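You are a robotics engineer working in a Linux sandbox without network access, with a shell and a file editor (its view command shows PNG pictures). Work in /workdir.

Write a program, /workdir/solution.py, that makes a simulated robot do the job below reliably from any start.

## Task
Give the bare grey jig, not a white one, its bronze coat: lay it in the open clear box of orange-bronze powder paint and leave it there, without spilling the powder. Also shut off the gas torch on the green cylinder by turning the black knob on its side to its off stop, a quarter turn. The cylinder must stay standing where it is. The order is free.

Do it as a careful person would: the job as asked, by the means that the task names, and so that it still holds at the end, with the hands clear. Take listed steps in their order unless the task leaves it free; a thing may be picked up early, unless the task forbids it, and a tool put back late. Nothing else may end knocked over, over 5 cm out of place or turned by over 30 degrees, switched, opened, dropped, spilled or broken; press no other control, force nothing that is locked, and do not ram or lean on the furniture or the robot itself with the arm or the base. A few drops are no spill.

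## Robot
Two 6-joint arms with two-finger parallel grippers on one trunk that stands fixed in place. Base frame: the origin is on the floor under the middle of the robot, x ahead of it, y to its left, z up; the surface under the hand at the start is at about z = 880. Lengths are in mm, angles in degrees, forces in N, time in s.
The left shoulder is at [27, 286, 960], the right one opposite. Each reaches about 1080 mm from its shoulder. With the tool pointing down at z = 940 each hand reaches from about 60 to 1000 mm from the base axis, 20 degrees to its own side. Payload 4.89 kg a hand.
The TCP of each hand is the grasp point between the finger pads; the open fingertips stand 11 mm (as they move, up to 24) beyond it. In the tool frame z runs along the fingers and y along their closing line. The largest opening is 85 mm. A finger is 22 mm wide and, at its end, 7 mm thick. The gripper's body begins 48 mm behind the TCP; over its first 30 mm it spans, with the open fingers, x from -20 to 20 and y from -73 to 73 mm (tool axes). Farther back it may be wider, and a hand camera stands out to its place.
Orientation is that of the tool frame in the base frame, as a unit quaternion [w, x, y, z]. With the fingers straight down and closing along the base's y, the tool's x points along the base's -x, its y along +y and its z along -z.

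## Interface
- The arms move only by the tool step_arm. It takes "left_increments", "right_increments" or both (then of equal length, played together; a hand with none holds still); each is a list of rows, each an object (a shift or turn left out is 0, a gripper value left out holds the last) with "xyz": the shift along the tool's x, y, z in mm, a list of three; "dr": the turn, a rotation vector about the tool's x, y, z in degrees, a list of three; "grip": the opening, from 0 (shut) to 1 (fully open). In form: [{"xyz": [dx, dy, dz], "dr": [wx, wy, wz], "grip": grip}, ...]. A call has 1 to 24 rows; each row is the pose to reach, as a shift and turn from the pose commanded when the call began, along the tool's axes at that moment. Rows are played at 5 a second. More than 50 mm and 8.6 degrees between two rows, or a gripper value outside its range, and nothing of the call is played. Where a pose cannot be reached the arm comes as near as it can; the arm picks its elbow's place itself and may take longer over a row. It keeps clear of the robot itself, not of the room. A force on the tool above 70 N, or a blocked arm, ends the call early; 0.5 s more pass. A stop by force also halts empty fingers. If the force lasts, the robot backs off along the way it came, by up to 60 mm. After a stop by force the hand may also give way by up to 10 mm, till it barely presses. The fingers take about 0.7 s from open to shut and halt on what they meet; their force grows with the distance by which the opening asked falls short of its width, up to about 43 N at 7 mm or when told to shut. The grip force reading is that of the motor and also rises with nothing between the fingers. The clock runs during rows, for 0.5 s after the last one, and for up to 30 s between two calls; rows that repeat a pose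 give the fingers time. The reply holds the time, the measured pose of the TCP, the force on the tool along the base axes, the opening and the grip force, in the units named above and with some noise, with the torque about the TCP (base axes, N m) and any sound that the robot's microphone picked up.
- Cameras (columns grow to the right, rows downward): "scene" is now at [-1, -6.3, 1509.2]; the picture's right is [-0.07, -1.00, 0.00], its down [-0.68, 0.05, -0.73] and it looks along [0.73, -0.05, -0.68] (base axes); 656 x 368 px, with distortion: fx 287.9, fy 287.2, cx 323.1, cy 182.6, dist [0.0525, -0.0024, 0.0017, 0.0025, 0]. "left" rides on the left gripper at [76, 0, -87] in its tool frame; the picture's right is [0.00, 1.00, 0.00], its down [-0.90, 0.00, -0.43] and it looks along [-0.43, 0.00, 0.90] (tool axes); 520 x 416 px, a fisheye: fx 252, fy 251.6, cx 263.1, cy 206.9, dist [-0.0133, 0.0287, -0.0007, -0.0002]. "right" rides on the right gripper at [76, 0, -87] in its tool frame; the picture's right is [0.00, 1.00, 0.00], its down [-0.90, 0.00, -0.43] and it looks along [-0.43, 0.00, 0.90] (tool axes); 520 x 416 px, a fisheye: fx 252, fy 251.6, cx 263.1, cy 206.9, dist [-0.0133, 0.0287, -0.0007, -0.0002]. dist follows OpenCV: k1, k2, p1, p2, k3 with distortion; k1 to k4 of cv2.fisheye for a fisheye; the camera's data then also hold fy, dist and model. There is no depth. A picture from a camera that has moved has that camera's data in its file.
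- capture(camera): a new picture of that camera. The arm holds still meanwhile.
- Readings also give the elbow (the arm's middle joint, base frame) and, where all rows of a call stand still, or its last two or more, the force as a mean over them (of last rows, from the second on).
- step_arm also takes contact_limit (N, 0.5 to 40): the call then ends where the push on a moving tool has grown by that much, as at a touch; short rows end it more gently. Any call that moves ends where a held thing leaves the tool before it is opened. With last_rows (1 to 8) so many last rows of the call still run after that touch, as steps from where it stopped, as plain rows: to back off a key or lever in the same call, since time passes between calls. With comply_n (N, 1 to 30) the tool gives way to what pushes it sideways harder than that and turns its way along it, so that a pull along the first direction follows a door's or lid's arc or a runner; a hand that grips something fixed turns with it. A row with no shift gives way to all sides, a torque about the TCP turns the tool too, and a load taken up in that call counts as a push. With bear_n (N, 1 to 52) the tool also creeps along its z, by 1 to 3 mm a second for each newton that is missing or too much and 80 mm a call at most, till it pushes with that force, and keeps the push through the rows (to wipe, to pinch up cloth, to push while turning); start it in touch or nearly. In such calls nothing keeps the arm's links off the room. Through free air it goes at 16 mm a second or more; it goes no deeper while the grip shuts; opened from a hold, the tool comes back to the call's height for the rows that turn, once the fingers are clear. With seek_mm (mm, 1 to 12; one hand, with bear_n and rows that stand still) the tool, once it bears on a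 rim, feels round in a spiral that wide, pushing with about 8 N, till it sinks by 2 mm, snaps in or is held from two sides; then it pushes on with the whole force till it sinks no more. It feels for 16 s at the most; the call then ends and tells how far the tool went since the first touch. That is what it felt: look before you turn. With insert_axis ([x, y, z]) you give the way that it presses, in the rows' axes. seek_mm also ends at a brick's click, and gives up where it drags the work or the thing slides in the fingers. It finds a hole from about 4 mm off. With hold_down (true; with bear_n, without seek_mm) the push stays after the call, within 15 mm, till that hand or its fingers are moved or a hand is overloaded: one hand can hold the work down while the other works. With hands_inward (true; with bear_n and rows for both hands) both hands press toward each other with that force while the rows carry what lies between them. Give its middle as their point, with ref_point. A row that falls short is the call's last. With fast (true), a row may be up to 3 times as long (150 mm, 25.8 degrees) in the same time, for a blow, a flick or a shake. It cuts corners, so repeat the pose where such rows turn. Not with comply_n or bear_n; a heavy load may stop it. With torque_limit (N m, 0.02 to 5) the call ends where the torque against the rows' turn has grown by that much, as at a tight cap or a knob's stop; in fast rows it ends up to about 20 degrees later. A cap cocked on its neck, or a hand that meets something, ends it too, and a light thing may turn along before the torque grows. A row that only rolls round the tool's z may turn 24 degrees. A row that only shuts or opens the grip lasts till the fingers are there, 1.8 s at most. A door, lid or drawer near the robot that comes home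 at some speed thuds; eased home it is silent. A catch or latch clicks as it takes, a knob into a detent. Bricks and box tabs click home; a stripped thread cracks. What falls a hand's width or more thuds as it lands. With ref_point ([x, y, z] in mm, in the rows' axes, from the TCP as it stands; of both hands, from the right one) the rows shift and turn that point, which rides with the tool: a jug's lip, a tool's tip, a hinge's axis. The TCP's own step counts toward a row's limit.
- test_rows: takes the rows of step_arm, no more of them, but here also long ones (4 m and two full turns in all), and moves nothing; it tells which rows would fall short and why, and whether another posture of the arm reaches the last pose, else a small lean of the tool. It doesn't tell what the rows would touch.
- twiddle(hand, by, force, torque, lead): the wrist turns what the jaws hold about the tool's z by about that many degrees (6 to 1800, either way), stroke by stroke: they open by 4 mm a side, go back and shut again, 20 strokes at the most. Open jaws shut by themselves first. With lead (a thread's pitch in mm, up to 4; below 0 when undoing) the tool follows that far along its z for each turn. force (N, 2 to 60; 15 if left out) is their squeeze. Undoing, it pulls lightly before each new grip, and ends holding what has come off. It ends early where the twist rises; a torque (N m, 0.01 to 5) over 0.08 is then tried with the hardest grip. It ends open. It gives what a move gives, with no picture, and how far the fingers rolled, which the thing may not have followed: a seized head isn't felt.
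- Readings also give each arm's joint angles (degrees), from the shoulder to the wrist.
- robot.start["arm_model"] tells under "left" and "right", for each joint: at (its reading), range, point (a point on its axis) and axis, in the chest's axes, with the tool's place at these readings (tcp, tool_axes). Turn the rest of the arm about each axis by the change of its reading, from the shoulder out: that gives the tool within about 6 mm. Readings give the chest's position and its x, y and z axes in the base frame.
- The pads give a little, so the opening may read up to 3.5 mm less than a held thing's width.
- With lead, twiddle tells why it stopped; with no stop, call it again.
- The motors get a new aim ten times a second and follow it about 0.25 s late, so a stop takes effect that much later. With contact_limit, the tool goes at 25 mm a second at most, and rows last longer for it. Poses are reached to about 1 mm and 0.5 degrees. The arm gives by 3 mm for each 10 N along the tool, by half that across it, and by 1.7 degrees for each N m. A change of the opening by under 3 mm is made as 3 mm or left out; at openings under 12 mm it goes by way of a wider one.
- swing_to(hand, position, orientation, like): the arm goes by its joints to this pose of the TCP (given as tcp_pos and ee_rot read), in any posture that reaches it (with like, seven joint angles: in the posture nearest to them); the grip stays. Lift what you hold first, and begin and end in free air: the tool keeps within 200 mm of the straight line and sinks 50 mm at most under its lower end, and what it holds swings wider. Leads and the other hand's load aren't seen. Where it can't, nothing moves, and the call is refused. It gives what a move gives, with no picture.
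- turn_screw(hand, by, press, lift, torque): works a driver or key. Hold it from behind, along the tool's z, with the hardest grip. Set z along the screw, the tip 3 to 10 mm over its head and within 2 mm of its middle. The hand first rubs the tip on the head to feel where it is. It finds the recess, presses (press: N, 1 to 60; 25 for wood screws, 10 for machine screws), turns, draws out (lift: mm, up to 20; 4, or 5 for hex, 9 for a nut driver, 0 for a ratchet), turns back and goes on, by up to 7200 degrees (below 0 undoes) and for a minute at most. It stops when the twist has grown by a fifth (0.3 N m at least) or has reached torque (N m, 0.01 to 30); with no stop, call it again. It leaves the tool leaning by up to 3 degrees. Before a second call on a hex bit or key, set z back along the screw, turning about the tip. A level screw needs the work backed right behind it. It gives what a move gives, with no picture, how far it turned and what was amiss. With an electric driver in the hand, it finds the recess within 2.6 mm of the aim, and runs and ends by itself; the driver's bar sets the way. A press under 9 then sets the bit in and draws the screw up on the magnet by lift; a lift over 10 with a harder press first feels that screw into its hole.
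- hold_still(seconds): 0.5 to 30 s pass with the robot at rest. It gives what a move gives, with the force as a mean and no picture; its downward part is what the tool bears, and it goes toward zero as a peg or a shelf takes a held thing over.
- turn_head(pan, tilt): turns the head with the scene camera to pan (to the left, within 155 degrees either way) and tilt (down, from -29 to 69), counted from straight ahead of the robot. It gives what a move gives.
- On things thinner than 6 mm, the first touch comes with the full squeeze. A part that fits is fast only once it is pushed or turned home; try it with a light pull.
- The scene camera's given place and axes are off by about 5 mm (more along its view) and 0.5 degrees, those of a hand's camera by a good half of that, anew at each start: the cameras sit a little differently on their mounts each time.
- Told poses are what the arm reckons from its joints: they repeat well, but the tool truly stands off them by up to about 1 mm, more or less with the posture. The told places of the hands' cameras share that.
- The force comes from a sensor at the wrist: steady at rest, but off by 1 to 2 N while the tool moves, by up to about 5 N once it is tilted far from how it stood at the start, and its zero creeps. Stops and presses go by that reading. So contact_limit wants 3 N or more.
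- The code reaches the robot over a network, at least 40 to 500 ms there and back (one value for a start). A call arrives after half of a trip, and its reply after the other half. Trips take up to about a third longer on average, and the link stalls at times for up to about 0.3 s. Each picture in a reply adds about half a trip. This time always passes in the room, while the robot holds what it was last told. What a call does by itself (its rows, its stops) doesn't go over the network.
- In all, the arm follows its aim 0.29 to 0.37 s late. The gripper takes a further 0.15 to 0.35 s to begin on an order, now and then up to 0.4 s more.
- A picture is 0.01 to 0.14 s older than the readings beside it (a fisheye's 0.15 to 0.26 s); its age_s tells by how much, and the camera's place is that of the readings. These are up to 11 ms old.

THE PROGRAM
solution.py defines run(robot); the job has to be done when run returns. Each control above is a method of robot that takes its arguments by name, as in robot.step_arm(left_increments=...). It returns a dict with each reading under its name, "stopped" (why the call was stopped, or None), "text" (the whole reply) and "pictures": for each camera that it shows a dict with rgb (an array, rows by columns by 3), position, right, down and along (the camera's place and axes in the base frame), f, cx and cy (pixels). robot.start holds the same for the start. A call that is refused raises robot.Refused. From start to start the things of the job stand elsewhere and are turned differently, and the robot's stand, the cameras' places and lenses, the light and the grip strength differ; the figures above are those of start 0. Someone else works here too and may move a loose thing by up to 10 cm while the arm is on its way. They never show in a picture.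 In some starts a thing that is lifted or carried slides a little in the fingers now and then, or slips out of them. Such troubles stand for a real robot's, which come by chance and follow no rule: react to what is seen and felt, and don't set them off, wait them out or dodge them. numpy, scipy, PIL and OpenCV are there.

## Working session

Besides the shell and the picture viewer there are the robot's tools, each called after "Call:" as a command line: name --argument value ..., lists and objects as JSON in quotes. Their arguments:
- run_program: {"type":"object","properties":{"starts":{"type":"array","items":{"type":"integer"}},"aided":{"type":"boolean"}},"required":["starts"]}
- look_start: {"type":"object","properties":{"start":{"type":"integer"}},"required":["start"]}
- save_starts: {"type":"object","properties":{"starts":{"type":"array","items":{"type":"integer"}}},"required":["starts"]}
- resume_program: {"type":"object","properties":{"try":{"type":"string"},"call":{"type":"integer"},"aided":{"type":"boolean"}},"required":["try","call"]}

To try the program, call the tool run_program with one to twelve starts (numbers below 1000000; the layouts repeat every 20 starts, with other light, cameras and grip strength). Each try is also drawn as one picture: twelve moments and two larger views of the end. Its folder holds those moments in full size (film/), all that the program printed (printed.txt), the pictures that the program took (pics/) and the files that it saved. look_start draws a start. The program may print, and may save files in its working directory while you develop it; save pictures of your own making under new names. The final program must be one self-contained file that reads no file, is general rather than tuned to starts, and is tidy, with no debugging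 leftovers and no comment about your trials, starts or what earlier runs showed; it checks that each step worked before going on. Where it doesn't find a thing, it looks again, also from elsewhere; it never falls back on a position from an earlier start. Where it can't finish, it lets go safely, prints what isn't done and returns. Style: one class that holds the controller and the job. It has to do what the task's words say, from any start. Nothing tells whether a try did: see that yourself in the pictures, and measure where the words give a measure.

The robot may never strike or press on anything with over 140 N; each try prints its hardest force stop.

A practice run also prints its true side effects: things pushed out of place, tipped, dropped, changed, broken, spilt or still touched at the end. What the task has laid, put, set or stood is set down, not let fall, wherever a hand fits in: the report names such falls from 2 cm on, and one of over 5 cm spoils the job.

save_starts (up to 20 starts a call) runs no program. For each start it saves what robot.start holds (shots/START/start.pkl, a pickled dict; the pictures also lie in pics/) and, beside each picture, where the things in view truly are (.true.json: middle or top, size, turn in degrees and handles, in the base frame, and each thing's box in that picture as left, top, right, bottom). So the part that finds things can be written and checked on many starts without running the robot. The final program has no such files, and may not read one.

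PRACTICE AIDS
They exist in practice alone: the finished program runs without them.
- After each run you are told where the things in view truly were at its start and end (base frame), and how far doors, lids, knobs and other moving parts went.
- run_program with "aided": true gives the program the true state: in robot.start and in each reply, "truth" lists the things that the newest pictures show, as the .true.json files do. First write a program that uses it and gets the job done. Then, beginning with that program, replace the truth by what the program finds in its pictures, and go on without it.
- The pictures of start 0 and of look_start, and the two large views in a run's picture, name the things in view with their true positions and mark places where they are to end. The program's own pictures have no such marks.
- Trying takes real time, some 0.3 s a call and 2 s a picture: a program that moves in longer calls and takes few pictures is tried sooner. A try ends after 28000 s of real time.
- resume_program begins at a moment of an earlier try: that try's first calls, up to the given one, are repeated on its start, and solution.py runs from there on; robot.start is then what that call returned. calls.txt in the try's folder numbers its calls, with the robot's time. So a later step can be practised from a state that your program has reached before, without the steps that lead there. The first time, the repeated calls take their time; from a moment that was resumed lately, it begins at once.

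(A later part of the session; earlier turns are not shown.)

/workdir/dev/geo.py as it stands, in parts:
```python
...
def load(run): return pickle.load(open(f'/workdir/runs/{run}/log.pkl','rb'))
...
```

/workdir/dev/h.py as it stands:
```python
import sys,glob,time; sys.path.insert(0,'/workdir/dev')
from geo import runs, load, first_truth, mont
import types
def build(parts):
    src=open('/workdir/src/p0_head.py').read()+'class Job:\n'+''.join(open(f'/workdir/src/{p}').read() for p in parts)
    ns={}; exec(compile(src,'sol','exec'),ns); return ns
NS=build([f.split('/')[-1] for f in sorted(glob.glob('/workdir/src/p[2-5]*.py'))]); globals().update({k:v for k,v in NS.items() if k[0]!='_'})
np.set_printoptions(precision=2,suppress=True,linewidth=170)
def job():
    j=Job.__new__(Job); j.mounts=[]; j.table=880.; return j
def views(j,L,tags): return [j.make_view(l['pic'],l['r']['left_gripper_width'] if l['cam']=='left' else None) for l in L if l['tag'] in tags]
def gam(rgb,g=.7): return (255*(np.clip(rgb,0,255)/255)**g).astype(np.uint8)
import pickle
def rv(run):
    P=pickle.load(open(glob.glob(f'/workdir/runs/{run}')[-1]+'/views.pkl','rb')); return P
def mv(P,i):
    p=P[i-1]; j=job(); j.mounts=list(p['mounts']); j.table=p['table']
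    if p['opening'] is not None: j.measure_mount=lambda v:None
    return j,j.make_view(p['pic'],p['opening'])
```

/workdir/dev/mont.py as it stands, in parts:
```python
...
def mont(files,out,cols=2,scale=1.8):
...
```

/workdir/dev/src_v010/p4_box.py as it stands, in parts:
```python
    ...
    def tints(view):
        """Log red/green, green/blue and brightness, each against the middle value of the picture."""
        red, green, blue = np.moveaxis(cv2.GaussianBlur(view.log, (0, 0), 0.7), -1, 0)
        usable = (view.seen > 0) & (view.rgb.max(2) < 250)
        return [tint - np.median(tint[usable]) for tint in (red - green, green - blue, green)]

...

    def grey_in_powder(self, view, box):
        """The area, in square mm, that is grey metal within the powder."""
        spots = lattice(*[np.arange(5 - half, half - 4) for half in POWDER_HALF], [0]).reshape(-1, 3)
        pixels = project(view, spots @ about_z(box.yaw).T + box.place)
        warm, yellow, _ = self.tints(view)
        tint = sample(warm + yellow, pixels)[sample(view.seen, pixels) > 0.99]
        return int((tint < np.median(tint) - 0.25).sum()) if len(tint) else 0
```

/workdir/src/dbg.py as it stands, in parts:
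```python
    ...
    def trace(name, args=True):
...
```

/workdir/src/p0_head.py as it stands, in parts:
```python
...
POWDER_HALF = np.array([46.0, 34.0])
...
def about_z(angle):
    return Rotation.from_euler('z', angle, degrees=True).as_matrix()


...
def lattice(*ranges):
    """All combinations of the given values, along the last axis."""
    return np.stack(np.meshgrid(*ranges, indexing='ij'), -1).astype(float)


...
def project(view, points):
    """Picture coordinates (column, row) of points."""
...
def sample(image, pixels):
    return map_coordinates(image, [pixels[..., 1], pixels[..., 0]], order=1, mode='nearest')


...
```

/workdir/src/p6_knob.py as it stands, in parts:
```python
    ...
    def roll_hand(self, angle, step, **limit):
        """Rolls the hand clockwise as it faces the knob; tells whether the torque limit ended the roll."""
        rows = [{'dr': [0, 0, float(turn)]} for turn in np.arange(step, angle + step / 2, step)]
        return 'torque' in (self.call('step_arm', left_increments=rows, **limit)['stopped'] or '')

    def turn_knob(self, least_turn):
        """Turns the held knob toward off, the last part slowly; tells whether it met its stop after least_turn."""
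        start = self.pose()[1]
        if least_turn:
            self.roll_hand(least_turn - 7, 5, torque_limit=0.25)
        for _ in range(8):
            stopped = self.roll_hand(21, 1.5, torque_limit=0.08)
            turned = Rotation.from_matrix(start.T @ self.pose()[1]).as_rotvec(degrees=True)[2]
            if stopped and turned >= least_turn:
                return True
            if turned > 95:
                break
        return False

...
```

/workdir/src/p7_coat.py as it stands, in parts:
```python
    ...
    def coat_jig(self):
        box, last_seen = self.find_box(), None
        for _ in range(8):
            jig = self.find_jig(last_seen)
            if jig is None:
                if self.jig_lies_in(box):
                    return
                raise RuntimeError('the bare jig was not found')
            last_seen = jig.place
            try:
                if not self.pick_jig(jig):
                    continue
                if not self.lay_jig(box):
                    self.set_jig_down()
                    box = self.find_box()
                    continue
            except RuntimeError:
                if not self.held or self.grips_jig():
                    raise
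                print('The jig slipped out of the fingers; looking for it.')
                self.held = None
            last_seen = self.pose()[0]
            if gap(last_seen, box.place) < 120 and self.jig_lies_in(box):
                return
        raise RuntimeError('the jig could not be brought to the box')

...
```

Call:
run_program --starts '[1000,112,2005,3006,3013,4008,5001,6003]'

```text
start 1000: the program ran to its end; ended at 224 s after 108 calls; force stops 0; side effects: none; picture: runs/017_start1000/film.png
truly, at the start (base frame, mm): bare jig middle [439.0, 129.0, 883.0], turned 63.0 degrees; bronze powder box middle [833.0, 0.0, 896.0], turned -81.0 degrees; gas valve knob middle [761.0, -132.0, 1076.0], turned to 90.0 degrees (shut 0.0, open 180.0)
truly, at the end (base frame, mm): bare jig middle [830.0, 2.0, 891.0], turned -85.0 degrees; bronze powder box middle [833.0, 0.0, 896.0], turned -81.0 degrees; gas valve knob middle [763.0, -129.0, 1076.0], turned to 0.7 degrees (shut 0.0, open 180.0); locking forceps middle [694.0, 142.0, 886.0], turned -76.0 degrees; forceps ring handle middle [706.0, 164.0, 885.0], turned to 0.0 degrees (shut 0.0, open 24.0); jig middle [732.0, 36.0, 889.0], turned -76.0 degrees; bead string middle [685.0, 435.0, 896.0], turned -89.0 degrees; bead string middle [685.0, 431.0, 888.0], turned -89.0 degrees; powder box latch middle [823.0, 65.0, 891.0], turned to 115.0 degrees (shut 0.0, open 115.0); gas torch middle [770.0, -160.0, 1109.0], turned -77.0 degrees
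truly, parts that move: gas valve knob turns from 0 (shut) to 180 (open) degrees: 90 at the start, 0.7 to 90 on the way, 0.7 at the end; forceps ring handle turns from 0 (shut) to 24 (open) degrees: 0 at the start, 0 to 0 on the way, 0 at the end; igniter button slides from 0 (shut) to 5 (open) mm: -0 at the start, -0 to -0 on the way, -0 at the end; powder box latch turns from 0 (shut) to 115 (open) degrees: 115 at the start, 115 to 115 on the way, 115 at the end; powder box latch turns from 0 (shut) to 115 (open) degrees: 115 at the start, 115 to 115 on the way, 115 at the end; injector plunger slides from 0 (shut) to 125 (open) mm: -0 at the start, -0 to -0 on the way, -0 at the end; powder box latch turns from 0 (shut) to 115 (open) degrees: 115 at the start, -0 to 115 on the way, 115 at the end; powder box latch turns from 0 (shut) to 115 (open) degrees: -0 at the start, -0 to -0 on the way, -0 at the end
Done: shutting off the torch.
The jig slipped out of the fingers; looking for it.
Done: laying the bare jig in the bronze powder.

start 112: the program ran to its end; ended at 196 s after 86 calls; force stops 0; side effects: none; picture: runs/017_start112/film.png
truly, at the start (base frame, mm): bare jig middle [475.0, 190.0, 883.0], turned 118.0 degrees; bronze powder box middle [565.0, 38.0, 896.0], turned 0.0 degrees; gas valve knob middle [711.0, -32.0, 1076.0], turned to 90.0 degrees (shut 0.0, open 180.0); igniter button middle [712.0, -69.0, 1096.0], slid to -0.0 (shut 0.0, open 5.0); gas torch middle [719.0, -62.0, 1109.0], turned -75.0 degrees; powder box latch middle [499.0, 38.0, 891.0], turned to 115.0 degrees (shut 0.0, open 115.0); bronze powder box lid middle [615.0, -130.0, 881.0], turned -70.0 degrees
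truly, at the end (base frame, mm): bare jig middle [566.0, 36.0, 889.0], turned 179.0 degrees; bronze powder box middle [565.0, 38.0, 896.0], turned 0.0 degrees; gas valve knob middle [711.0, -31.0, 1076.0], turned to 0.8 degrees (shut 0.0, open 180.0); powder box latch middle [499.0, 38.0, 891.0], turned to 115.0 degrees (shut 0.0, open 115.0); powder box latch middle [631.0, 38.0, 891.0], turned to 115.0 degrees (shut 0.0, open 115.0); locking forceps middle [644.0, 242.0, 886.0], turned -76.0 degrees; jig middle [682.0, 136.0, 889.0], turned -76.0 degrees; forceps ring handle middle [656.0, 264.0, 885.0], turned to 0.0 degrees (shut 0.0, open 24.0); gas torch middle [719.0, -62.0, 1109.0], turned -75.0 degrees; igniter button middle [712.0, -69.0, 1096.0], slid to -0.0 (shut 0.0, open 5.0); propane cylinder middle [717.0, -54.0, 963.0], turned -75.0 degrees; bronze powder box lid middle [615.0, -130.0, 881.0], turned -70.0 degrees
truly, parts that move: gas valve knob turns from 0 (shut) to 180 (open) degrees: 90 at the start, 0.7 to 90 on the way, 0.8 at the end; igniter button slides from 0 (shut) to 5 (open) mm: -0 at the start, -0 to -0 on the way, -0 at the end; powder box latch turns from 0 (shut) to 115 (open) degrees: 115 at the start, -0 to 115 on the way, 115 at the end; forceps ring handle turns from 0 (shut) to 24 (open) degrees: 0 at the start, 0 to 0 on the way, 0 at the end; injector plunger slides from 0 (shut) to 125 (open) mm: -0 at the start, -0 to -0 on the way, -0 at the end; powder box latch turns from 0 (shut) to 115 (open) degrees: 115 at the start, 115 to 115 on the way, 115 at the end; powder box latch turns from 0 (shut) to 115 (open) degrees: 115 at the start, 115 to 115 on the way, 115 at the end
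Done: shutting off the torch.
Done: laying the bare jig in the bronze powder.

start 2005: the program ran to its end; ended at 230 s after 108 calls; force stops 0; side effects: none; picture: runs/017_start2005/film.png
truly, at the start (base frame, mm): bare jig middle [455.0, 169.0, 888.0], turned -45.0 degrees; bronze powder box middle [822.0, 189.0, 896.0], turned -118.0 degrees; gas valve knob middle [761.0, -32.0, 1076.0], turned to 90.0 degrees (shut 0.0, open 180.0); gas torch middle [769.0, -62.0, 1109.0], turned -75.0 degrees
truly, at the end (base frame, mm): bare jig middle [825.0, 189.0, 893.0], turned -121.0 degrees; bronze powder box middle [822.0, 189.0, 896.0], turned -118.0 degrees; gas valve knob middle [761.0, -31.0, 1076.0], turned to 0.8 degrees (shut 0.0, open 180.0); locking forceps middle [695.0, 242.0, 886.0], turned -75.0 degrees; forceps ring handle middle [707.0, 264.0, 885.0], turned to 0.0 degrees (shut 0.0, open 24.0); jig middle [733.0, 136.0, 889.0], turned -78.0 degrees; gas torch middle [769.0, -62.0, 1109.0], turned -75.0 degrees; igniter button middle [762.0, -69.0, 1096.0], slid to -0.0 (shut 0.0, open 5.0); powder box latch middle [791.0, 130.0, 891.0], turned to 115.0 degrees (shut 0.0, open 115.0); propane cylinder middle [767.0, -54.0, 963.0], turned -75.0 degrees; bronze powder box lid middle [665.0, -130.0, 881.0], turned -70.0 degrees
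truly, parts that move: gas valve knob turns from 0 (shut) to 180 (open) degrees: 90 at the start, 0.7 to 90 on the way, 0.8 at the end; forceps ring handle turns from 0 (shut) to 24 (open) degrees: 0 at the start, 0 to 0 on the way, 0 at the end; igniter button slides from 0 (shut) to 5 (open) mm: -0 at the start, -0 to -0 on the way, -0 at the end; powder box latch turns from 0 (shut) to 115 (open) degrees: 115 at the start, 115 to 115 on the way, 115 at the end; injector plunger slides from 0 (shut) to 125 (open) mm: -0 at the start, -0 to -0 on the way, -0 at the end; powder box latch turns from 0 (shut) to 115 (open) degrees: 115 at the start, 115 to 115 on the way, 115 at the end; powder box latch turns from 0 (shut) to 115 (open) degrees: 115 at the start, 115 to 115 on the way, 115 at the end; powder box latch turns from 0 (shut) to 115 (open) degrees: -0 at the start, -0 to -0 on the way, -0 at the end
Done: shutting off the torch.
The jig slipped out of the fingers; looking for it.
Done: laying the bare jig in the bronze powder.

start 3006: the program ran to its end; ended at 213 s after 106 calls; force stops 0; side effects: none; picture: runs/017_start3006/film.png
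truly, at the start (base frame, mm): bare jig middle [455.0, -82.0, 888.0], turned -106.0 degrees; bronze powder box middle [829.0, -4.0, 896.0], turned 17.0 degrees; gas valve knob middle [761.0, -132.0, 1076.0], turned to 90.0 degrees (shut 0.0, open 180.0)
truly, at the end (base frame, mm): bare jig middle [758.0, -6.0, 892.0], turned 156.0 degrees; bronze powder box middle [830.0, -4.0, 896.0], turned 16.0 degrees; gas valve knob middle [761.0, -131.0, 1076.0], turned to 1.2 degrees (shut 0.0, open 180.0); locking forceps middle [694.0, 142.0, 886.0], turned -76.0 degrees; forceps ring handle middle [706.0, 164.0, 885.0], turned to 0.0 degrees (shut 0.0, open 24.0); bead string middle [685.0, 435.0, 896.0], turned -89.0 degrees; bead string middle [685.0, 431.0, 888.0], turned -89.0 degrees; bead string middle [686.0, 444.0, 896.0], turned -89.0 degrees; gas torch middle [770.0, -162.0, 1109.0], turned -75.0 degrees; igniter button middle [762.0, -169.0, 1096.0], slid to -0.0 (shut 0.0, open 5.0)
truly, parts that move: gas valve knob turns from 0 (shut) to 180 (open) degrees: 90 at the start, 1 to 90 on the way, 1.2 at the end; forceps ring handle turns from 0 (shut) to 24 (open) degrees: 0 at the start, 0 to 0 on the way, 0 at the end; igniter button slides from 0 (shut) to 5 (open) mm: -0 at the start, -0 to -0 on the way, -0 at the end; powder box latch turns from 0 (shut) to 115 (open) degrees: 115 at the start, 115 to 115 on the way, 115 at the end; powder box latch turns from 0 (shut) to 115 (open) degrees: 115 at the start, 115 to 115 on the way, 115 at the end; powder box latch turns from 0 (shut) to 115 (open) degrees: 115 at the start, 115 to 115 on the way, 115 at the end; injector plunger slides from 0 (shut) to 125 (open) mm: -0 at the start, -0 to -0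 on the way, -0 at the end; powder box latch turns from 0 (shut) to 115 (open) degrees: -0 at the start, -0 to -0 on the way, -0 at the end
Done: shutting off the torch.
The jig slipped out of the fingers; looking for it.
Not done: laying the bare jig in the bronze powder: the arm fell short of its aim

start 3013: the program ran to its end; ended at 164 s after 81 calls; force stops 0; side effects: none; picture: runs/017_start3013/film.png
truly, at the start (base frame, mm): bare jig middle [563.0, -222.0, 888.0], turned -55.0 degrees; bronze powder box middle [822.0, 49.0, 896.0], turned -100.0 degrees; gas valve knob middle [761.0, -132.0, 1076.0], turned to 90.0 degrees (shut 0.0, open 180.0); locking forceps middle [694.0, 142.0, 886.0], turned -76.0 degrees; forceps ring handle middle [706.0, 164.0, 885.0], turned to 0.0 degrees (shut 0.0, open 24.0); bead string middle [685.0, 435.0, 896.0], turned -89.0 degrees; bead string middle [685.0, 431.0, 888.0], turned -89.0 degrees; bead string middle [686.0, 444.0, 896.0], turned -89.0 degrees; jig middle [732.0, 36.0, 889.0], turned -76.0 degrees; bead string middle [746.0, 436.0, 896.0], turned -89.0 degrees; microwave door middle [817.0, 497.0, 1026.0], turned to 0.0 degrees (shut 0.0, open 100.0); skirt collar pack middle [685.0, 496.0, 897.0], turned -89.0 degrees; bead string middle [746.0, 445.0, 896.0], turned -89.0 degrees; bead string middle [748.0, 432.0, 888.0], turned -89.0 degrees
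truly, at the end (base frame, mm): bare jig middle [736.0, -75.0, 883.0], turned 69.0 degrees; bronze powder box middle [822.0, 49.0, 896.0], turned -100.0 degrees; gas valve knob middle [762.0, -131.0, 1076.0], turned to 0.6 degrees (shut 0.0, open 180.0); locking forceps middle [694.0, 142.0, 886.0], turned -76.0 degrees; forceps ring handle middle [706.0, 164.0, 885.0], turned to 0.0 degrees (shut 0.0, open 24.0); jig middle [732.0, 36.0, 889.0], turned -76.0 degrees; bead string middle [685.0, 435.0, 896.0], turned -89.0 degrees; bead string middle [685.0, 431.0, 888.0], turned -89.0 degrees; bead string middle [686.0, 444.0, 896.0], turned -89.0 degrees; powder box latch middle [834.0, 114.0, 891.0], turned to 115.0 degrees (shut 0.0, open 115.0); gas torch middle [771.0, -161.0, 1109.0], turned -76.0 degrees; powder box latch middle [810.0, -16.0, 891.0], turned to 115.0 degrees (shut 0.0, open 115.0)
truly, parts that move: gas valve knob turns from 0 (shut) to 180 (open) degrees: 90 at the start, 0.6 to 90 on the way, 0.6 at the end; forceps ring handle turns from 0 (shut) to 24 (open) degrees: 0 at the start, 0 to 0 on the way, 0 at the end; microwave door turns from 0 (shut) to 100 (open) degrees: 0 at the start, 0 to 0 on the way, 0 at the end; igniter button slides from 0 (shut) to 5 (open) mm: -0 at the start, -0 to -0 on the way, -0 at the end; powder box latch turns from 0 (shut) to 115 (open) degrees: 115 at the start, 115 to 115 on the way, 115 at the end; powder box latch turns from 0 (shut) to 115 (open) degrees: 115 at the start, 115 to 115 on the way, 115 at the end; powder box latch turns from 0 (shut) to 115 (open) degrees: 115 at the start, 115 to 115 on the way, 115 at the end; injector plunger slides from 0 (shut) to 125 (open) mm: -0 at the start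, -0 to -0 on the way, -0 at the end
Done: shutting off the torch.
The jig slipped out of the fingers; looking for it.
Done: laying the bare jig in the bronze powder.

start 4008: the program ran to its end; ended at 168 s after 82 calls; force stops 0; side effects: none; picture: runs/017_start4008/film.png
truly, at the start (base frame, mm): bare jig middle [589.0, -92.0, 888.0], turned -77.0 degrees; bronze powder box middle [833.0, 143.0, 896.0], turned 58.0 degrees; gas valve knob middle [761.0, -82.0, 1076.0], turned to 90.0 degrees (shut 0.0, open 180.0); locking forceps middle [694.0, 192.0, 886.0], turned -76.0 degrees; forceps ring handle middle [706.0, 213.0, 885.0], turned to 0.0 degrees (shut 0.0, open 24.0); igniter button middle [762.0, -119.0, 1096.0], slid to -0.0 (shut 0.0, open 5.0)
truly, at the end (base frame, mm): bare jig middle [839.0, 148.0, 898.0], turned 68.0 degrees; bronze powder box middle [833.0, 143.0, 896.0], turned 58.0 degrees; gas valve knob middle [761.0, -82.0, 1076.0], turned to 0.0 degrees (shut 0.0, open 180.0); locking forceps middle [694.0, 192.0, 886.0], turned -76.0 degrees; forceps ring handle middle [706.0, 213.0, 885.0], turned to 0.0 degrees (shut 0.0, open 24.0); jig middle [732.0, 86.0, 889.0], turned -76.0 degrees; gas torch middle [770.0, -112.0, 1109.0], turned -75.0 degrees; powder box latch middle [798.0, 87.0, 891.0], turned to 115.0 degrees (shut 0.0, open 115.0); propane cylinder middle [767.0, -104.0, 963.0], turned -75.0 degrees; bronze powder box lid middle [665.0, -180.0, 881.0], turned -70.0 degrees
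truly, parts that move: gas valve knob turns from 0 (shut) to 180 (open) degrees: 90 at the start, 0 to 90 on the way, 0 at the end; forceps ring handle turns from 0 (shut) to 24 (open) degrees: 0 at the start, 0 to 0 on the way, 0 at the end; igniter button slides from 0 (shut) to 5 (open) mm: -0 at the start, -0 to -0 on the way, -0 at the end; powder box latch turns from 0 (shut) to 115 (open) degrees: 115 at the start, 115 to 115 on the way, 115 at the end; injector plunger slides from 0 (shut) to 125 (open) mm: -0 at the start, -0 to -0 on the way, -0 at the end; powder box latch turns from 0 (shut) to 115 (open) degrees: 115 at the start, 115 to 115 on the way, 115 at the end; powder box latch turns from 0 (shut) to 115 (open) degrees: 115 at the start, 115 to 115 on the way, 115 at the end; powder box latch turns from 0 (shut) to 115 (open) degrees: -0 at the start, -0 to -0 on the way, -0 at the end
Done: shutting off the torch.
The jig slipped out of the fingers; looking for it.
Done: laying the bare jig in the bronze powder.

start 5001: the program ran to its end; ended at 196 s after 96 calls; force stops 0; side effects: none; picture: runs/017_start5001/film.png
truly, at the start (base frame, mm): bare jig middle [479.0, 175.0, 883.0], turned 173.0 degrees; bronze powder box middle [828.0, 25.0, 896.0], turned 39.0 degrees; gas valve knob middle [761.0, -132.0, 1076.0], turned to 90.0 degrees (shut 0.0, open 180.0); igniter button middle [762.0, -169.0, 1096.0], slid to -0.0 (shut 0.0, open 5.0); gas torch middle [769.0, -162.0, 1109.0], turned -75.0 degrees; bronze powder box lid middle [665.0, -230.0, 881.0], turned -70.0 degrees; propane cylinder middle [766.0, -154.0, 963.0], turned -75.0 degrees
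truly, at the end (base frame, mm): bare jig middle [826.0, 25.0, 890.0], turned -140.0 degrees; bronze powder box middle [828.0, 25.0, 896.0], turned 39.0 degrees; gas valve knob middle [760.0, -132.0, 1076.0], turned to 1.2 degrees (shut 0.0, open 180.0); locking forceps middle [694.0, 142.0, 886.0], turned -76.0 degrees; forceps ring handle middle [706.0, 163.0, 885.0], turned to 0.0 degrees (shut 0.0, open 24.0); jig middle [732.0, 36.0, 889.0], turned -76.0 degrees; bead string middle [685.0, 435.0, 896.0], turned -89.0 degrees; bead string middle [685.0, 431.0, 888.0], turned -89.0 degrees; powder box latch middle [777.0, -17.0, 891.0], turned to 115.0 degrees (shut 0.0, open 115.0); bead string middle [686.0, 444.0, 896.0], turned -89.0 degrees; gas torch middle [769.0, -162.0, 1109.0], turned -75.0 degrees
truly, parts that move: gas valve knob turns from 0 (shut) to 180 (open) degrees: 90 at the start, 1.2 to 90.1 on the way, 1.2 at the end; igniter button slides from 0 (shut) to 5 (open) mm: -0 at the start, -0 to -0 on the way, -0 at the end; forceps ring handle turns from 0 (shut) to 24 (open) degrees: 0 at the start, 0 to 0 on the way, 0 at the end; powder box latch turns from 0 (shut) to 115 (open) degrees: 115 at the start, 115 to 115 on the way, 115 at the end; powder box latch turns from 0 (shut) to 115 (open) degrees: 115 at the start, 115 to 115 on the way, 115 at the end; powder box latch turns from 0 (shut) to 115 (open) degrees: -0 at the start, -0 to -0 on the way, -0 at the end; powder box latch turns from 0 (shut) to 115 (open) degrees: 115 at the start, 115 to 115 on the way, 115 at the end; injector plunger slides from 0 (shut) to 125 (open) mm: -0 at the start, -0 to -0 on the way, -0 at the end
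Done: shutting off the torch.
Done: laying the bare jig in the bronze powder.

start 6003: the program ran to its end; ended at 201 s after 98 calls; force stops 0; side effects: none; picture: runs/017_start6003/film.png
truly, at the start (base frame, mm): bare jig middle [549.0, 23.0, 888.0], turned -110.0 degrees; bronze powder box middle [818.0, 118.0, 896.0], turned 76.0 degrees; gas valve knob middle [761.0, -32.0, 1076.0], turned to 90.0 degrees (shut 0.0, open 180.0); gas torch middle [769.0, -62.0, 1109.0], turned -75.0 degrees
truly, at the end (base frame, mm): bare jig middle [822.0, 119.0, 893.0], turned 81.0 degrees; bronze powder box middle [818.0, 118.0, 896.0], turned 76.0 degrees; gas valve knob middle [761.0, -31.0, 1076.0], turned to 0.9 degrees (shut 0.0, open 180.0); locking forceps middle [694.0, 242.0, 886.0], turned -76.0 degrees; forceps ring handle middle [706.0, 263.0, 885.0], turned to 0.0 degrees (shut 0.0, open 24.0); jig middle [732.0, 136.0, 889.0], turned -76.0 degrees; gas torch middle [770.0, -62.0, 1109.0], turned -75.0 degrees; igniter button middle [762.0, -69.0, 1096.0], slid to -0.0 (shut 0.0, open 5.0); propane cylinder middle [767.0, -53.0, 963.0], turned -75.0 degrees; bronze powder box lid middle [665.0, -130.0, 881.0], turned -70.0 degrees; powder box latch middle [802.0, 54.0, 891.0], turned to 115.0 degrees (shut 0.0, open 115.0); powder box latch middle [834.0, 182.0, 891.0], turned to 115.0 degrees (shut 0.0, open 115.0)
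truly, parts that move: gas valve knob turns from 0 (shut) to 180 (open) degrees: 90 at the start, 0.7 to 90 on the way, 0.9 at the end; forceps ring handle turns from 0 (shut) to 24 (open) degrees: 0 at the start, 0 to 0 on the way, 0 at the end; igniter button slides from 0 (shut) to 5 (open) mm: -0 at the start, -0 to -0 on the way, -0 at the end; powder box latch turns from 0 (shut) to 115 (open) degrees: 115 at the start, -0 to 115 on the way, 115 at the end; powder box latch turns from 0 (shut) to 115 (open) degrees: 115 at the start, 115 to 115 on the way, 115 at the end; powder box latch turns from 0 (shut) to 115 (open) degrees: 115 at the start, 115 to 115 on the way, 115 at the end; injector plunger slides from 0 (shut) to 125 (open) mm: -0 at the start, -0 to -0 on the way, -0 at the end; powder box latch turns from 0 (shut) to 115 (open) degrees: -0 at the start, -0 to -0 on the way, -0 at the end
Done: shutting off the torch.
Done: laying the bare jig in the bronze powder.
```

```bash
cd /workdir; for s in 3013 3006; do echo == $s; sed -n '/SIM/,$p' runs/017_start$s/trace.txt | cut -c1-230; done;  for d in runs/017_*; do echo "$d $(grep -B0 -A6 'grip_knob' $d/trace.txt | grep 'STOPPED\|roll_hand\|grip_knob' | sed 's/(left hand)//; s/the commanded.*//; s/t[0-9.]* p[0-9]*//' | cut -c1-55 | tr '\n' '|')"; done
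python - <<'E'
import sys; sys.path.insert(0,'/workdir/dev')
from h import *
ims=[]
P=rv('017_start3013'); print(len(P))
for i in (13,14)[:len(P)-12]: ims.append(gam(P[i-1]['pic']['rgb']))
P=rv('017_start3006'); print(len(P))
for i in range(13,len(P)+1): ims.append(gam(P[i-1]['pic']['rgb']))
mont(ims[:9],'/workdir/pics/a.png',3,1)
E
```

```text
== 3013
SIM drop at [746.7  15.9 949.6]
76 t154.7 p12 travel ([777.0, 46.5, 989.2],0) -> None w 0.0
79 t157.9 p13 spot_box  -> {place=[820.0, 48.0, 895.2] yaw=81.00 score=0.77} w 85.1
79 t157.9 p13 grey_in_powder  -> 294 w 85.1
79 t157.9 p13 jig_lies_in  -> True w 85.1
80 t162.4 p13 travel ([450.0, 150.0, 1100.0],0) -> None w 85.1
mounts [0.88, 0.85, 0.64, 0.64, 0.79, 0.79, 0.74, 0.76, 0.84, 0.8] [-2.5, 2.4, 4.4]
== 3006
SIM drop at [755.2   5.4 950.9]
76 t152.8 p12 travel ([786.6, 19.0, 989.7],-30) -> None w 0.0
79 t156.0 p13 spot_box  -> {place=[830.5, -6.0, 895.7] yaw=15.00 score=0.82} w 84.8
79 t156.0 p13 grey_in_powder  -> 2 w 84.8
80 t158.0 p13 travel ([792.2, 18.3, 1049.7],-30) -> None w 84.8
82 t159.2 p14 spot_box  -> {place=[830.5, -6.0, 895.7] yaw=15.00 score=0.87} w 84.8
82 t159.2 p14 grey_in_powder  -> 0 w 84.8
82 t159.2 p14 jig_lies_in  -> False w 84.8
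83 t162.4 p14 travel ([707.6, 9.8, 1019.7],0) -> None w 84.8
85 t163.6 p15 fit_jig  -> {yaw=144.00 roll=0 score=0.68 head=0.59 hook=0.15 place=[789.2, -147.6, 884.7] whiteness=-0.64 spread=82.06} w 84.8
85 t163.6 p15 fit_jig  -> {yaw=-76.00 roll=0 score=0.84 head=0.58 hook=0.43 place=[738.2, 18.4, 884.7] whiteness=0.48 spread=95.46} w 84.8
85 t163.6 p15 fit_jig  -> {yaw=164.00 roll=-84 score=0.84 head=0.51 hook=0.56 place=[753.7, -2.1, 884.7] whiteness=-0.16 spread=59.54} w 84.8
85 t163.6 p15 fit_jig  -> {yaw=-80.00 roll=0 score=0.58 head=0.31 hook=0.46 place=[728.2, 57.4, 884.7] whiteness=-0.02 spread=25.56} w 84.8
85 t163.6 p15 fit_jig  -> {yaw=88.00 roll=-84 score=0.65 head=0.66 hook=-0.02 place=[931.2, 116.4, 884.7] whiteness=-0.07 spread=28.20} w 84.8
85 t163.6 p15 fit_jig  -> {yaw=-180.00 roll=0 score=0.53 head=0.43 hook=0.17 place=[883.2, -39.1, 884.7] whiteness=0.19 spread=97.32} w 84.8
85 t163.6 p15 fit_jig  -> {yaw=-76.00 roll=0 score=0.73 head=0.35 hook=0.63 place=[713.7, 118.4, 884.7] whiteness=-0.22 spread=51.36} w 84.8
85 t163.6 p15 fit_jig  -> {yaw=170.00 roll=0 score=0.54 head=0.52 hook=0.02 place=[811.2, -56.1, 884.7] whiteness=0.28 spread=23.08} w 84.8
85 t163.6 p15 fit_jig  -> {yaw=-102.00 roll=-84 score=0.53 head=0.31 hook=0.36 place=[906.2, 41.9, 884.7] whiteness=-0.44 spread=56.87} w 84.8
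85 t163.6 p15 fit_jig  -> {yaw=110.00 roll=0 score=0.41 head=0.17 hook=0.40 place=[717.2, 87.4, 884.7] whiteness=-0.16 spread=27.59} w 84.8
86 t167.4 p15 travel ([698.2, 6.1, 959.7],0) -> None w 84.8
88 t168.6 p16 fit_jig  -> {yaw=-78.00 roll=0 score=0.92 head=0.50 hook=0.71 place=[737.9, 19.3, 884.7] whiteness=0.31 spread=103.68} w 84.8
89 t172.8 p16 travel ([488.0, 110.0, 1059.7],0) -> None w 84.8
91 t174.0 p17 fit_jig  -> {yaw=168.00 roll=-84 score=0.68 head=0.60 hook=0.14 place=[744.0, 1.5, 884.7] whiteness=-0.06 spread=49.40} w 84.8
91 t174.0 p17 fit_jig  -> {yaw=58.00 roll=0 score=0.63 head=0.60 hook=0.05 place=[670.0, 498.0, 884.7] whiteness=-0.24 spread=41.08} w 84.8
91 t174.0 p17 fit_jig  -> {yaw=-80.00 roll=84 score=0.68 head=0.46 hook=0.36 place=[710.0, 132.5, 884.7] whiteness=0.22 spread=86.32} w 84.8
91 t174.0 p17 fit_jig  -> {yaw=122.00 roll=-84 score=0.49 head=0.41 hook=0.13 place=[681.5, 217.0, 884.7] whiteness=-0.04 spread=64.45} w 84.8
91 t174.0 p17 fit_jig  -> {yaw=130.00 roll=0 score=0.38 head=0.37 hook=0.01 place=[687.5, -270.5, 884.7] whiteness=0.10 spread=19.07} w 84.8
91 t174.0 p17 fit_jig  -> {yaw=78.00 roll=-84 score=0.51 head=0.50 hook=0.02 place=[316.5, 127.0, 884.7] whiteness=-0.23 spread=28.26} w 84.8
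91 t174.0 p17 fit_jig  -> {yaw=-168.00 roll=0 score=0.41 head=0.41 hook=0.00 place=[703.5, 222.0, 884.7] whiteness=-0.05 spread=17.70} w 84.8
91 t174.0 p17 fit_jig  -> {yaw=110.00 roll=0 score=0.37 head=0.34 hook=0.06 place=[645.5, -186.0, 884.7] whiteness=0.14 spread=21.05} w 84.8
91 t174.0 p17 fit_jig  -> {yaw=-140.00 roll=0 score=0.59 head=0.59 hook=0.00 place=[715.5, 515.0, 884.7] whiteness=-0.04 spread=26.36} w 84.8
91 t174.0 p17 fit_jig  -> {yaw=114.00 roll=-84 score=0.51 head=0.35 hook=0.27 place=[700.5, 167.0, 884.7] whiteness=0.13 spread=74.77} w 84.8
92 t179.6 p17 travel ([658.0, 132.5, 959.7],0) -> None w 84.8
94 t180.8 p18 fit_jig  -> {yaw=-78.00 roll=0 score=0.60 head=0.34 hook=0.43 place=[714.0, 120.3, 884.7] whiteness=0.08 spread=84.79} w 84.8
95 t185.4 p18 travel ([488.0, -120.0, 1059.7],0) -> None w 84.8
97 t186.6 p19 fit_jig  -> {yaw=-172.00 roll=0 score=0.79 head=0.68 hook=0.18 place=[743.0, -1.5, 884.7] whiteness=-0.09 spread=27.37} w 84.8
97 t186.6 p19 fit_jig  -> {yaw=144.00 roll=0 score=0.72 head=0.25 hook=0.78 place=[304.0, -42.0, 884.7] whiteness=-0.18 spread=26.60} w 84.8
97 t186.6 p19 fit_jig  -> {yaw=-136.00 roll=84 score=0.43 head=0.43 hook=-0.00 place=[766.5, 416.0, 884.7] whiteness=-0.04 spread=25.22} w 84.8
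97 t186.6 p19 fit_jig  -> {yaw=146.00 roll=0 score=0.35 head=0.35 hook=-0.01 place=[703.5, -250.0, 884.7] whiteness=0.22 spread=18.11} w 84.8
97 t186.6 p19 fit_jig  -> {yaw=128.00 roll=0 score=0.44 head=0.44 hook=-0.00 place=[654.5, -222.5, 884.7] whiteness=0.17 spread=20.60} w 84.8
97 t186.6 p19 fit_jig  -> {yaw=112.00 roll=-84 score=0.50 head=0.49 hook=0.01 place=[771.0, -115.0, 884.7] whiteness=-0.48 spread=19.23} w 84.8
97 t186.6 p19 fit_jig  -> {yaw=-130.00 roll=-84 score=0.34 head=0.26 hook=0.14 place=[311.0, -119.5, 884.7] whiteness=-0.15 spread=25.22} w 84.8
97 t186.6 p19 fit_jig  -> {yaw=-112.00 roll=84 score=0.49 head=0.48 hook=0.02 place=[773.0, -196.0, 884.7] whiteness=-0.53 spread=18.81} w 84.8
97 t186.6 p19 fit_jig  -> {yaw=-86.00 roll=0 score=0.43 head=0.42 hook=0.01 place=[632.0, -396.0, 884.7] whiteness=0.15 spread=52.64} w 84.8
97 t186.6 p19 fit_jig  -> {yaw=-86.00 roll=0 score=0.43 head=0.42 hook=0.02 place=[631.5, -394.5, 884.7] whiteness=0.14 spread=54.58} w 84.8
98 t193.3 p19 travel ([488.0, 330.0, 1059.7],0) -> None w 84.8
100 t194.5 p20 fit_jig  -> {yaw=-168.00 roll=-84 score=0.52 head=0.37 hook=0.24 place=[656.5, 428.5, 884.7] whiteness=-0.04 spread=17.35} w 84.8
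100 t194.5 p20 fit_jig  -> {yaw=-146.00 roll=0 score=0.56 head=0.32 hook=0.40 place=[304.0, 204.0, 884.7] whiteness=-0.15 spread=25.39} w 84.8
100 t194.5 p20 fit_jig  -> {yaw=-84.00 roll=-84 score=0.49 head=0.47 hook=0.04 place=[690.5, 207.5, 884.7] whiteness=0.05 spread=26.65} w 84.8
100 t194.5 p20 fit_jig  -> {yaw=136.00 roll=-84 score=0.31 head=0.30 hook=0.01 place=[676.5, -170.0, 884.7] whiteness=0.10 spread=14.91} w 84.8
100 t194.5 p20 fit_jig  -> {yaw=-84.00 roll=0 score=0.36 head=0.35 hook=0.01 place=[313.0, 276.5, 884.7] whiteness=-0.33 spread=14.79} w 84.8
100 t194.5 p20 fit_jig  -> {yaw=104.00 roll=0 score=0.27 head=0.27 hook=0.01 place=[743.5, -187.0, 884.7] whiteness=-0.49 spread=3.67} w 84.8
100 t194.5 p20 fit_jig  -> {yaw=82.00 roll=0 score=0.43 head=0.34 hook=0.15 place=[312.5, 286.0, 884.7] whiteness=-0.29 spread=30.02} w 84.8
100 t194.5 p20 fit_jig  -> {yaw=118.00 roll=0 score=0.34 head=0.31 hook=0.05 place=[751.5, -135.5, 884.7] whiteness=-0.57 spread=20.81} w 84.8
100 t194.5 p20 fit_jig  -> {yaw=-166.00 roll=0 score=0.39 head=0.28 hook=0.18 place=[658.0, 221.5, 884.7] whiteness=0.01 spread=16.32} w 84.8
100 t194.5 p20 fit_jig  -> {yaw=-180.00 roll=0 score=0.24 head=0.04 hook=0.32 place=[748.5, 446.0, 884.7] whiteness=0.16 spread=13.04} w 84.8
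101 t200.9 p20 travel ([348.0, 0.0, 1059.7],0) -> None w 84.8
103 t202.1 p21 fit_jig  -> {yaw=-94.00 roll=0 score=0.57 head=0.56 hook=0.02 place=[669.0, 505.0, 884.7] whiteness=-0.21 spread=43.19} w 84.8
103 t202.1 p21 fit_jig  -> {yaw=62.00 roll=0 score=0.47 head=0.12 hook=0.59 place=[247.0, 6.5, 884.7] whiteness=-0.24 spread=57.03} w 84.8
103 t202.1 p21 fit_jig  -> {yaw=-76.00 roll=0 score=0.45 head=-0.03 hook=0.81 place=[247.0, -23.5, 884.7] whiteness=-0.10 spread=58.35} w 84.8
103 t202.1 p21 fit_jig  -> {yaw=82.00 roll=0 score=0.88 head=0.50 hook=0.64 place=[331.0, 372.5, 884.7] whiteness=-0.39 spread=45.43} w 84.8
103 t202.1 p21 fit_jig  -> {yaw=82.00 roll=0 score=1.08 head=0.57 hook=0.84 place=[324.0, 332.5, 884.7] whiteness=-0.47 spread=80.32} w 84.8
103 t202.1 p21 fit_jig  -> {yaw=-82.00 roll=0 score=0.93 head=0.55 hook=0.63 place=[336.0, -376.0, 884.7] whiteness=-0.39 spread=58.54} w 84.8
103 t202.1 p21 fit_jig  -> {yaw=-82.00 roll=0 score=0.99 head=0.49 hook=0.83 place=[327.0, -325.5, 884.7] whiteness=-0.43 spread=87.03} w 84.8
103 t202.1 p21 fit_jig  -> {yaw=-82.00 roll=0 score=1.09 head=0.52 hook=0.95 place=[322.0, -293.5, 884.7] whiteness=-0.53 spread=76.40} w 84.8
103 t202.1 p21 fit_jig  -> {yaw=-82.00 roll=0 score=1.08 head=0.52 hook=0.94 place=[322.0, -293.5, 884.7] whiteness=-0.51 spread=106.43} w 84.8
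103 t202.1 p21 fit_jig  -> {yaw=100.00 roll=0 score=1.02 head=0.46 hook=0.93 place=[315.5, -252.0, 884.7] whiteness=-0.43 spread=58.51} w 84.8
104 TEXT ['left hand out of reach, approached as far as the arm can: row 11 (row 11: the arm would meet the other arm; short by 15.0 mm and 0.0 degrees)'] [ 282.4 -251.1  974.5] [60.9, 30.7, 0.0, 75.4, 106.3, 90.3, 61.1]
104 travel RAISED RuntimeError('the arm fell short of its aim')
104 find_jig RAISED RuntimeError('the arm fell short of its aim')
105 t211.8 p21 travel ([450.0, 150.0, 1100.0],0) -> None w 84.8
mounts [0.98, 0.9, 0.63, 0.62, 0.8, 0.8, 0.65, 0.88, 0.93, 0.85, 0.71, 0.87, 0.89, 0.85, 0.87, 0.93, 0.88, 0.95] [0.5, 2.0, 0.8]
runs/017_start1000 32  grip_knob  -> True w 25.8|33  roll_hand (80,5) -> False w 25.8|34 STOPPED stopped in row 9 : the torque grew by the am|34  roll_hand (21,1.50) -> True w 25.8|
runs/017_start112 32  grip_knob  -> True w 25.9|33  roll_hand (80,5) -> False w 25.9|34 STOPPED stopped in row 9 : the torque grew by the am|34  roll_hand (21,1.50) -> True w 25.9|
runs/017_start2005 32  grip_knob  -> True w 25.9|33  roll_hand (80,5) -> False w 25.9|34 STOPPED stopped in row 9 : the torque grew by the am|34  roll_hand (21,1.50) -> True w 25.9|
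runs/017_start3006 32  grip_knob  -> True w 26.0|33  roll_hand (80,5) -> False w 26.0|34 STOPPED stopped in row 9 : the torque grew by the am|34  roll_hand (21,1.50) -> True w 26.0|
runs/017_start3013 32  grip_knob  -> True w 26.0|33  roll_hand (80,5) -> False w 26.0|34 STOPPED stopped in row 9 : the torque grew by the am|34  roll_hand (21,1.50) -> True w 26.0|
runs/017_start4008 32  grip_knob  -> True w 26.0|33  roll_hand (80,5) -> False w 26.0|34 STOPPED stopped in row 7 : the torque grew by the am|34  roll_hand (21,1.50) -> True w 26.0|
runs/017_start5001 32  grip_knob  -> True w 26.0|33  roll_hand (80,5) -> False w 26.0|34 STOPPED stopped in row 9 : the torque grew by the am|34  roll_hand (21,1.50) -> True w 26.0|
runs/017_start6003 32  grip_knob  -> True w 26.1|33  roll_hand (80,5) -> False w 26.1|34 STOPPED stopped in row 9 : the torque grew by the am|34  roll_hand (21,1.50) -> True w 26.1|
13
21
```

View /workdir/pics/a.png

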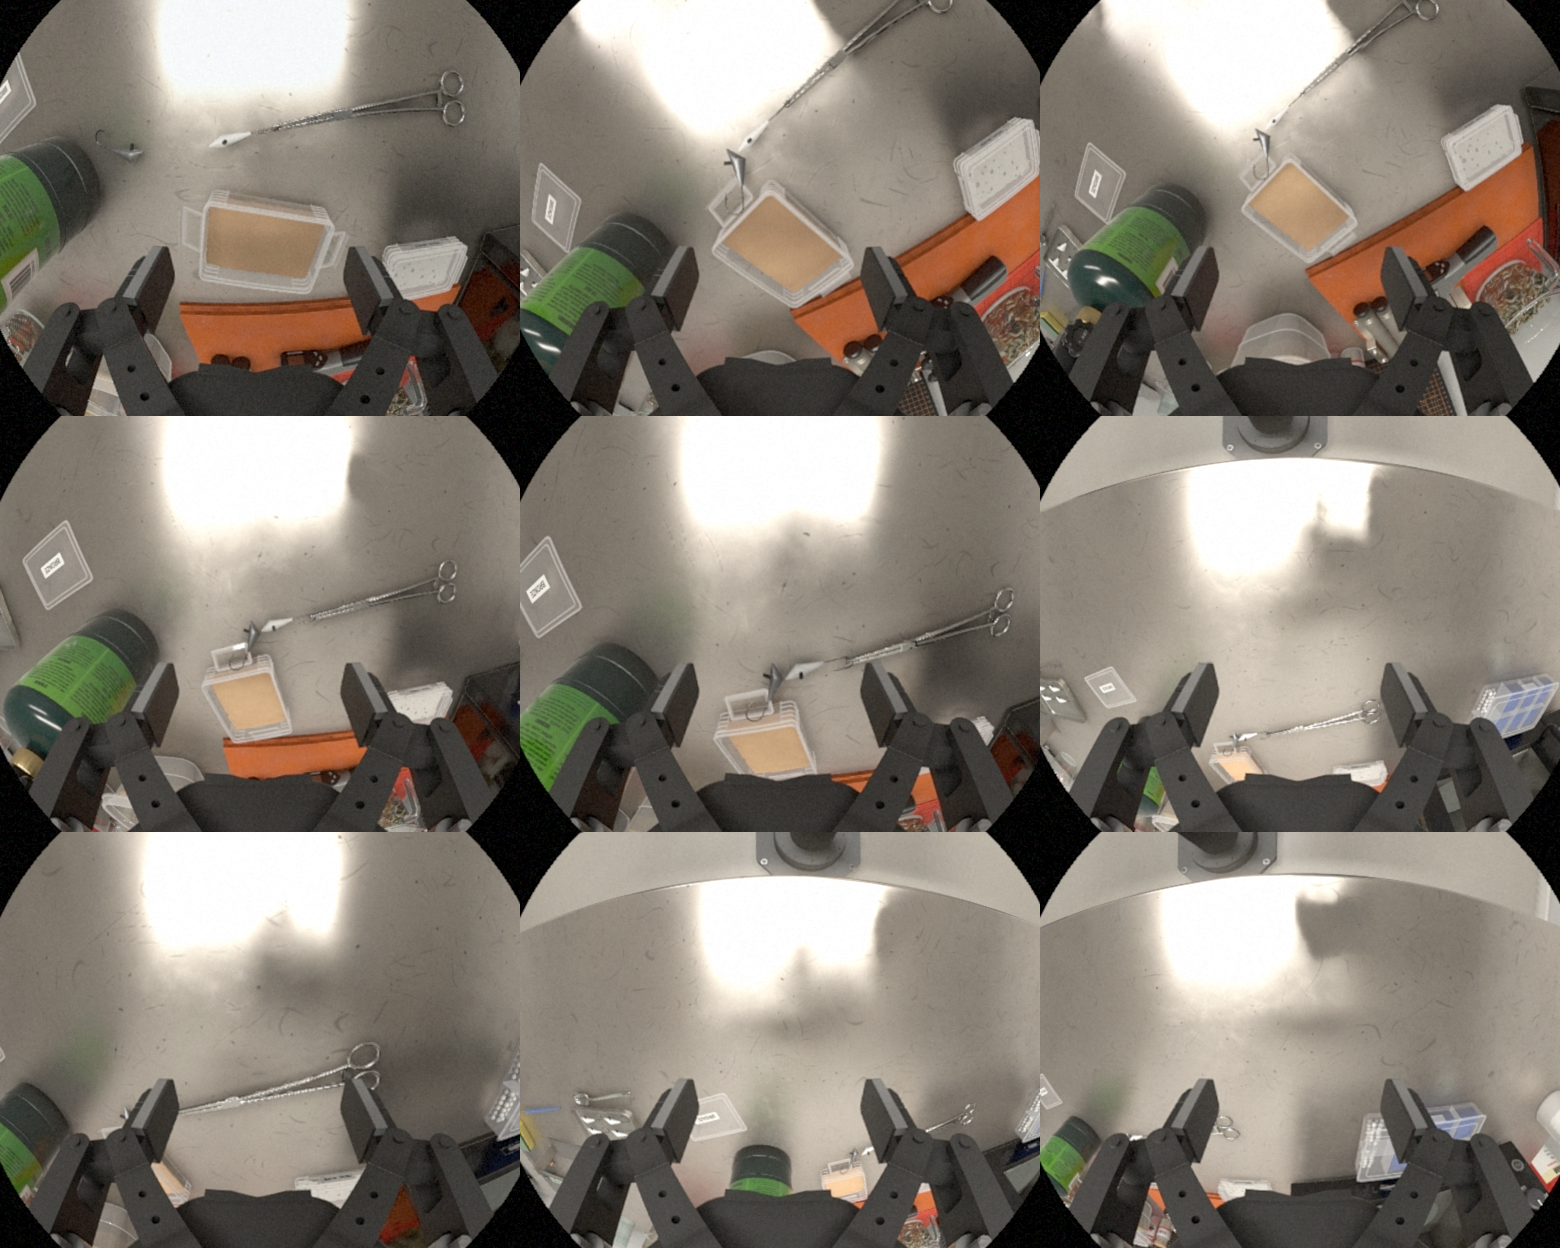

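```bash
cd /workdir; python - <<'E'
def sub(path, old, new):
    s=open(path).read(); assert s.count(old)==1, (path, old, s.count(old))
    open(path,'w').write(s.replace(old,new))
s=open('src/p4_box.py').read(); i=s.index('    def grey_in_powder')
open('src/p4_box.py','w').write(s[:i]+'''    def grey_in_powder(self, view, box):
        """The area, in square mm, that is grey and lies within the powder's outline, so is not the rim."""
        spots = lattice(*[np.arange(-half, half + 1) for half in POWDER_HALF], [0])[:, :, 0]
        pixels = project(view, spots @ about_z(box.yaw).T + box.place)
        warm, yellow, _ = self.tints(view)
        tint, seen = sample(warm + yellow, pixels), sample(view.seen, pixels) > 0.99
        tint -= np.median(tint)
        powder = cv2.morphologyEx((seen & (tint > -0.1)).astype(np.uint8), cv2.MORPH_OPEN, np.ones((5, 5)))
        if not powder.any():
            return 0
        within = cv2.fillConvexPoly(np.zeros_like(powder), cv2.convexHull(cv2.findNonZero(powder)), 1)
        within = cv2.erode(within, np.ones((7, 7)), borderValue=0)
        return int(within[seen & (tint < -0.22)].sum())

''')
sub('src/p6_knob.py','''            if stopped and turned >= least_turn:
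                return True
''','''            if stopped and turned >= least_turn:
                self.roll_hand(2, 2)
                return True
''')
E
cat > dev/t_in.py <<'E'
from h import *
import re
ims=[]; pos=[]; neg=[]
for d in sorted(glob.glob('/workdir/runs/0*')):
    if not glob.glob(d+'/views.pkl') or int(d.split('/')[-1][:3])<9: continue
    P=pickle.load(open(d+'/views.pkl','rb')); T=open(d+'/trace.txt').read().split('\n')
    for k,l in enumerate(T):
        if ' spot_box ' not in l or 'None w' in l or k+1>=len(T): continue
        kind='find' if 'find_box' in T[k+1] else 'in' if 'grey_in' in T[k+1] else None
        if not kind: continue
        n=int(re.search(r' p(\d+) ',l).group(1)); j,v=mv(P,n)
        b=SimpleNamespace(place=np.array(eval(re.search(r'place=(\[.*?\])',l).group(1))),yaw=float(re.search(r'yaw=(\S+)',l).group(1)))
        g=j.grey_in_powder(v,b); name=d.split('/')[-1]
        empty=kind=='find' or name in('017_start3013','017_start3006')
        (neg if empty else pos).append((g,name,n))
        if not empty:
            sp=lattice(np.arange(-55,56,.5),np.arange(-42,43,.5),[0])[:,:,0]; px=project(v,sp@about_z(b.yaw).T+b.place).astype(np.float32)
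            im=cv2.remap(gam(v.rgb),px,None,cv2.INTER_LINEAR); cv2.putText(im,f'{name[9:]} {g}',(3,14),0,.5,(0,0,255)); ims.append(im)
print('neg',sorted(neg)[-6:],len(neg)); print('pos',sorted(pos)[:8],len(pos))
mont(ims[-32:],'/workdir/pics/a.png',8,1)
E
python dev/t_in.py
```

```text
neg [(0, '017_start3006', 14), (0, '017_start3013', 9), (0, '017_start3013', 13), (0, '017_start4008', 9), (0, '017_start5001', 9), (0, '017_start6003', 9)] 49
pos [(76, '017_start5001', 16), (82, '010_start121', 14), (82, '012_start117', 14), (83, '010_start112', 14), (87, '009_start101', 39), (87, '009_start114', 28), (90, '009_start109', 14), (95, '017_start112', 14)] 29
```

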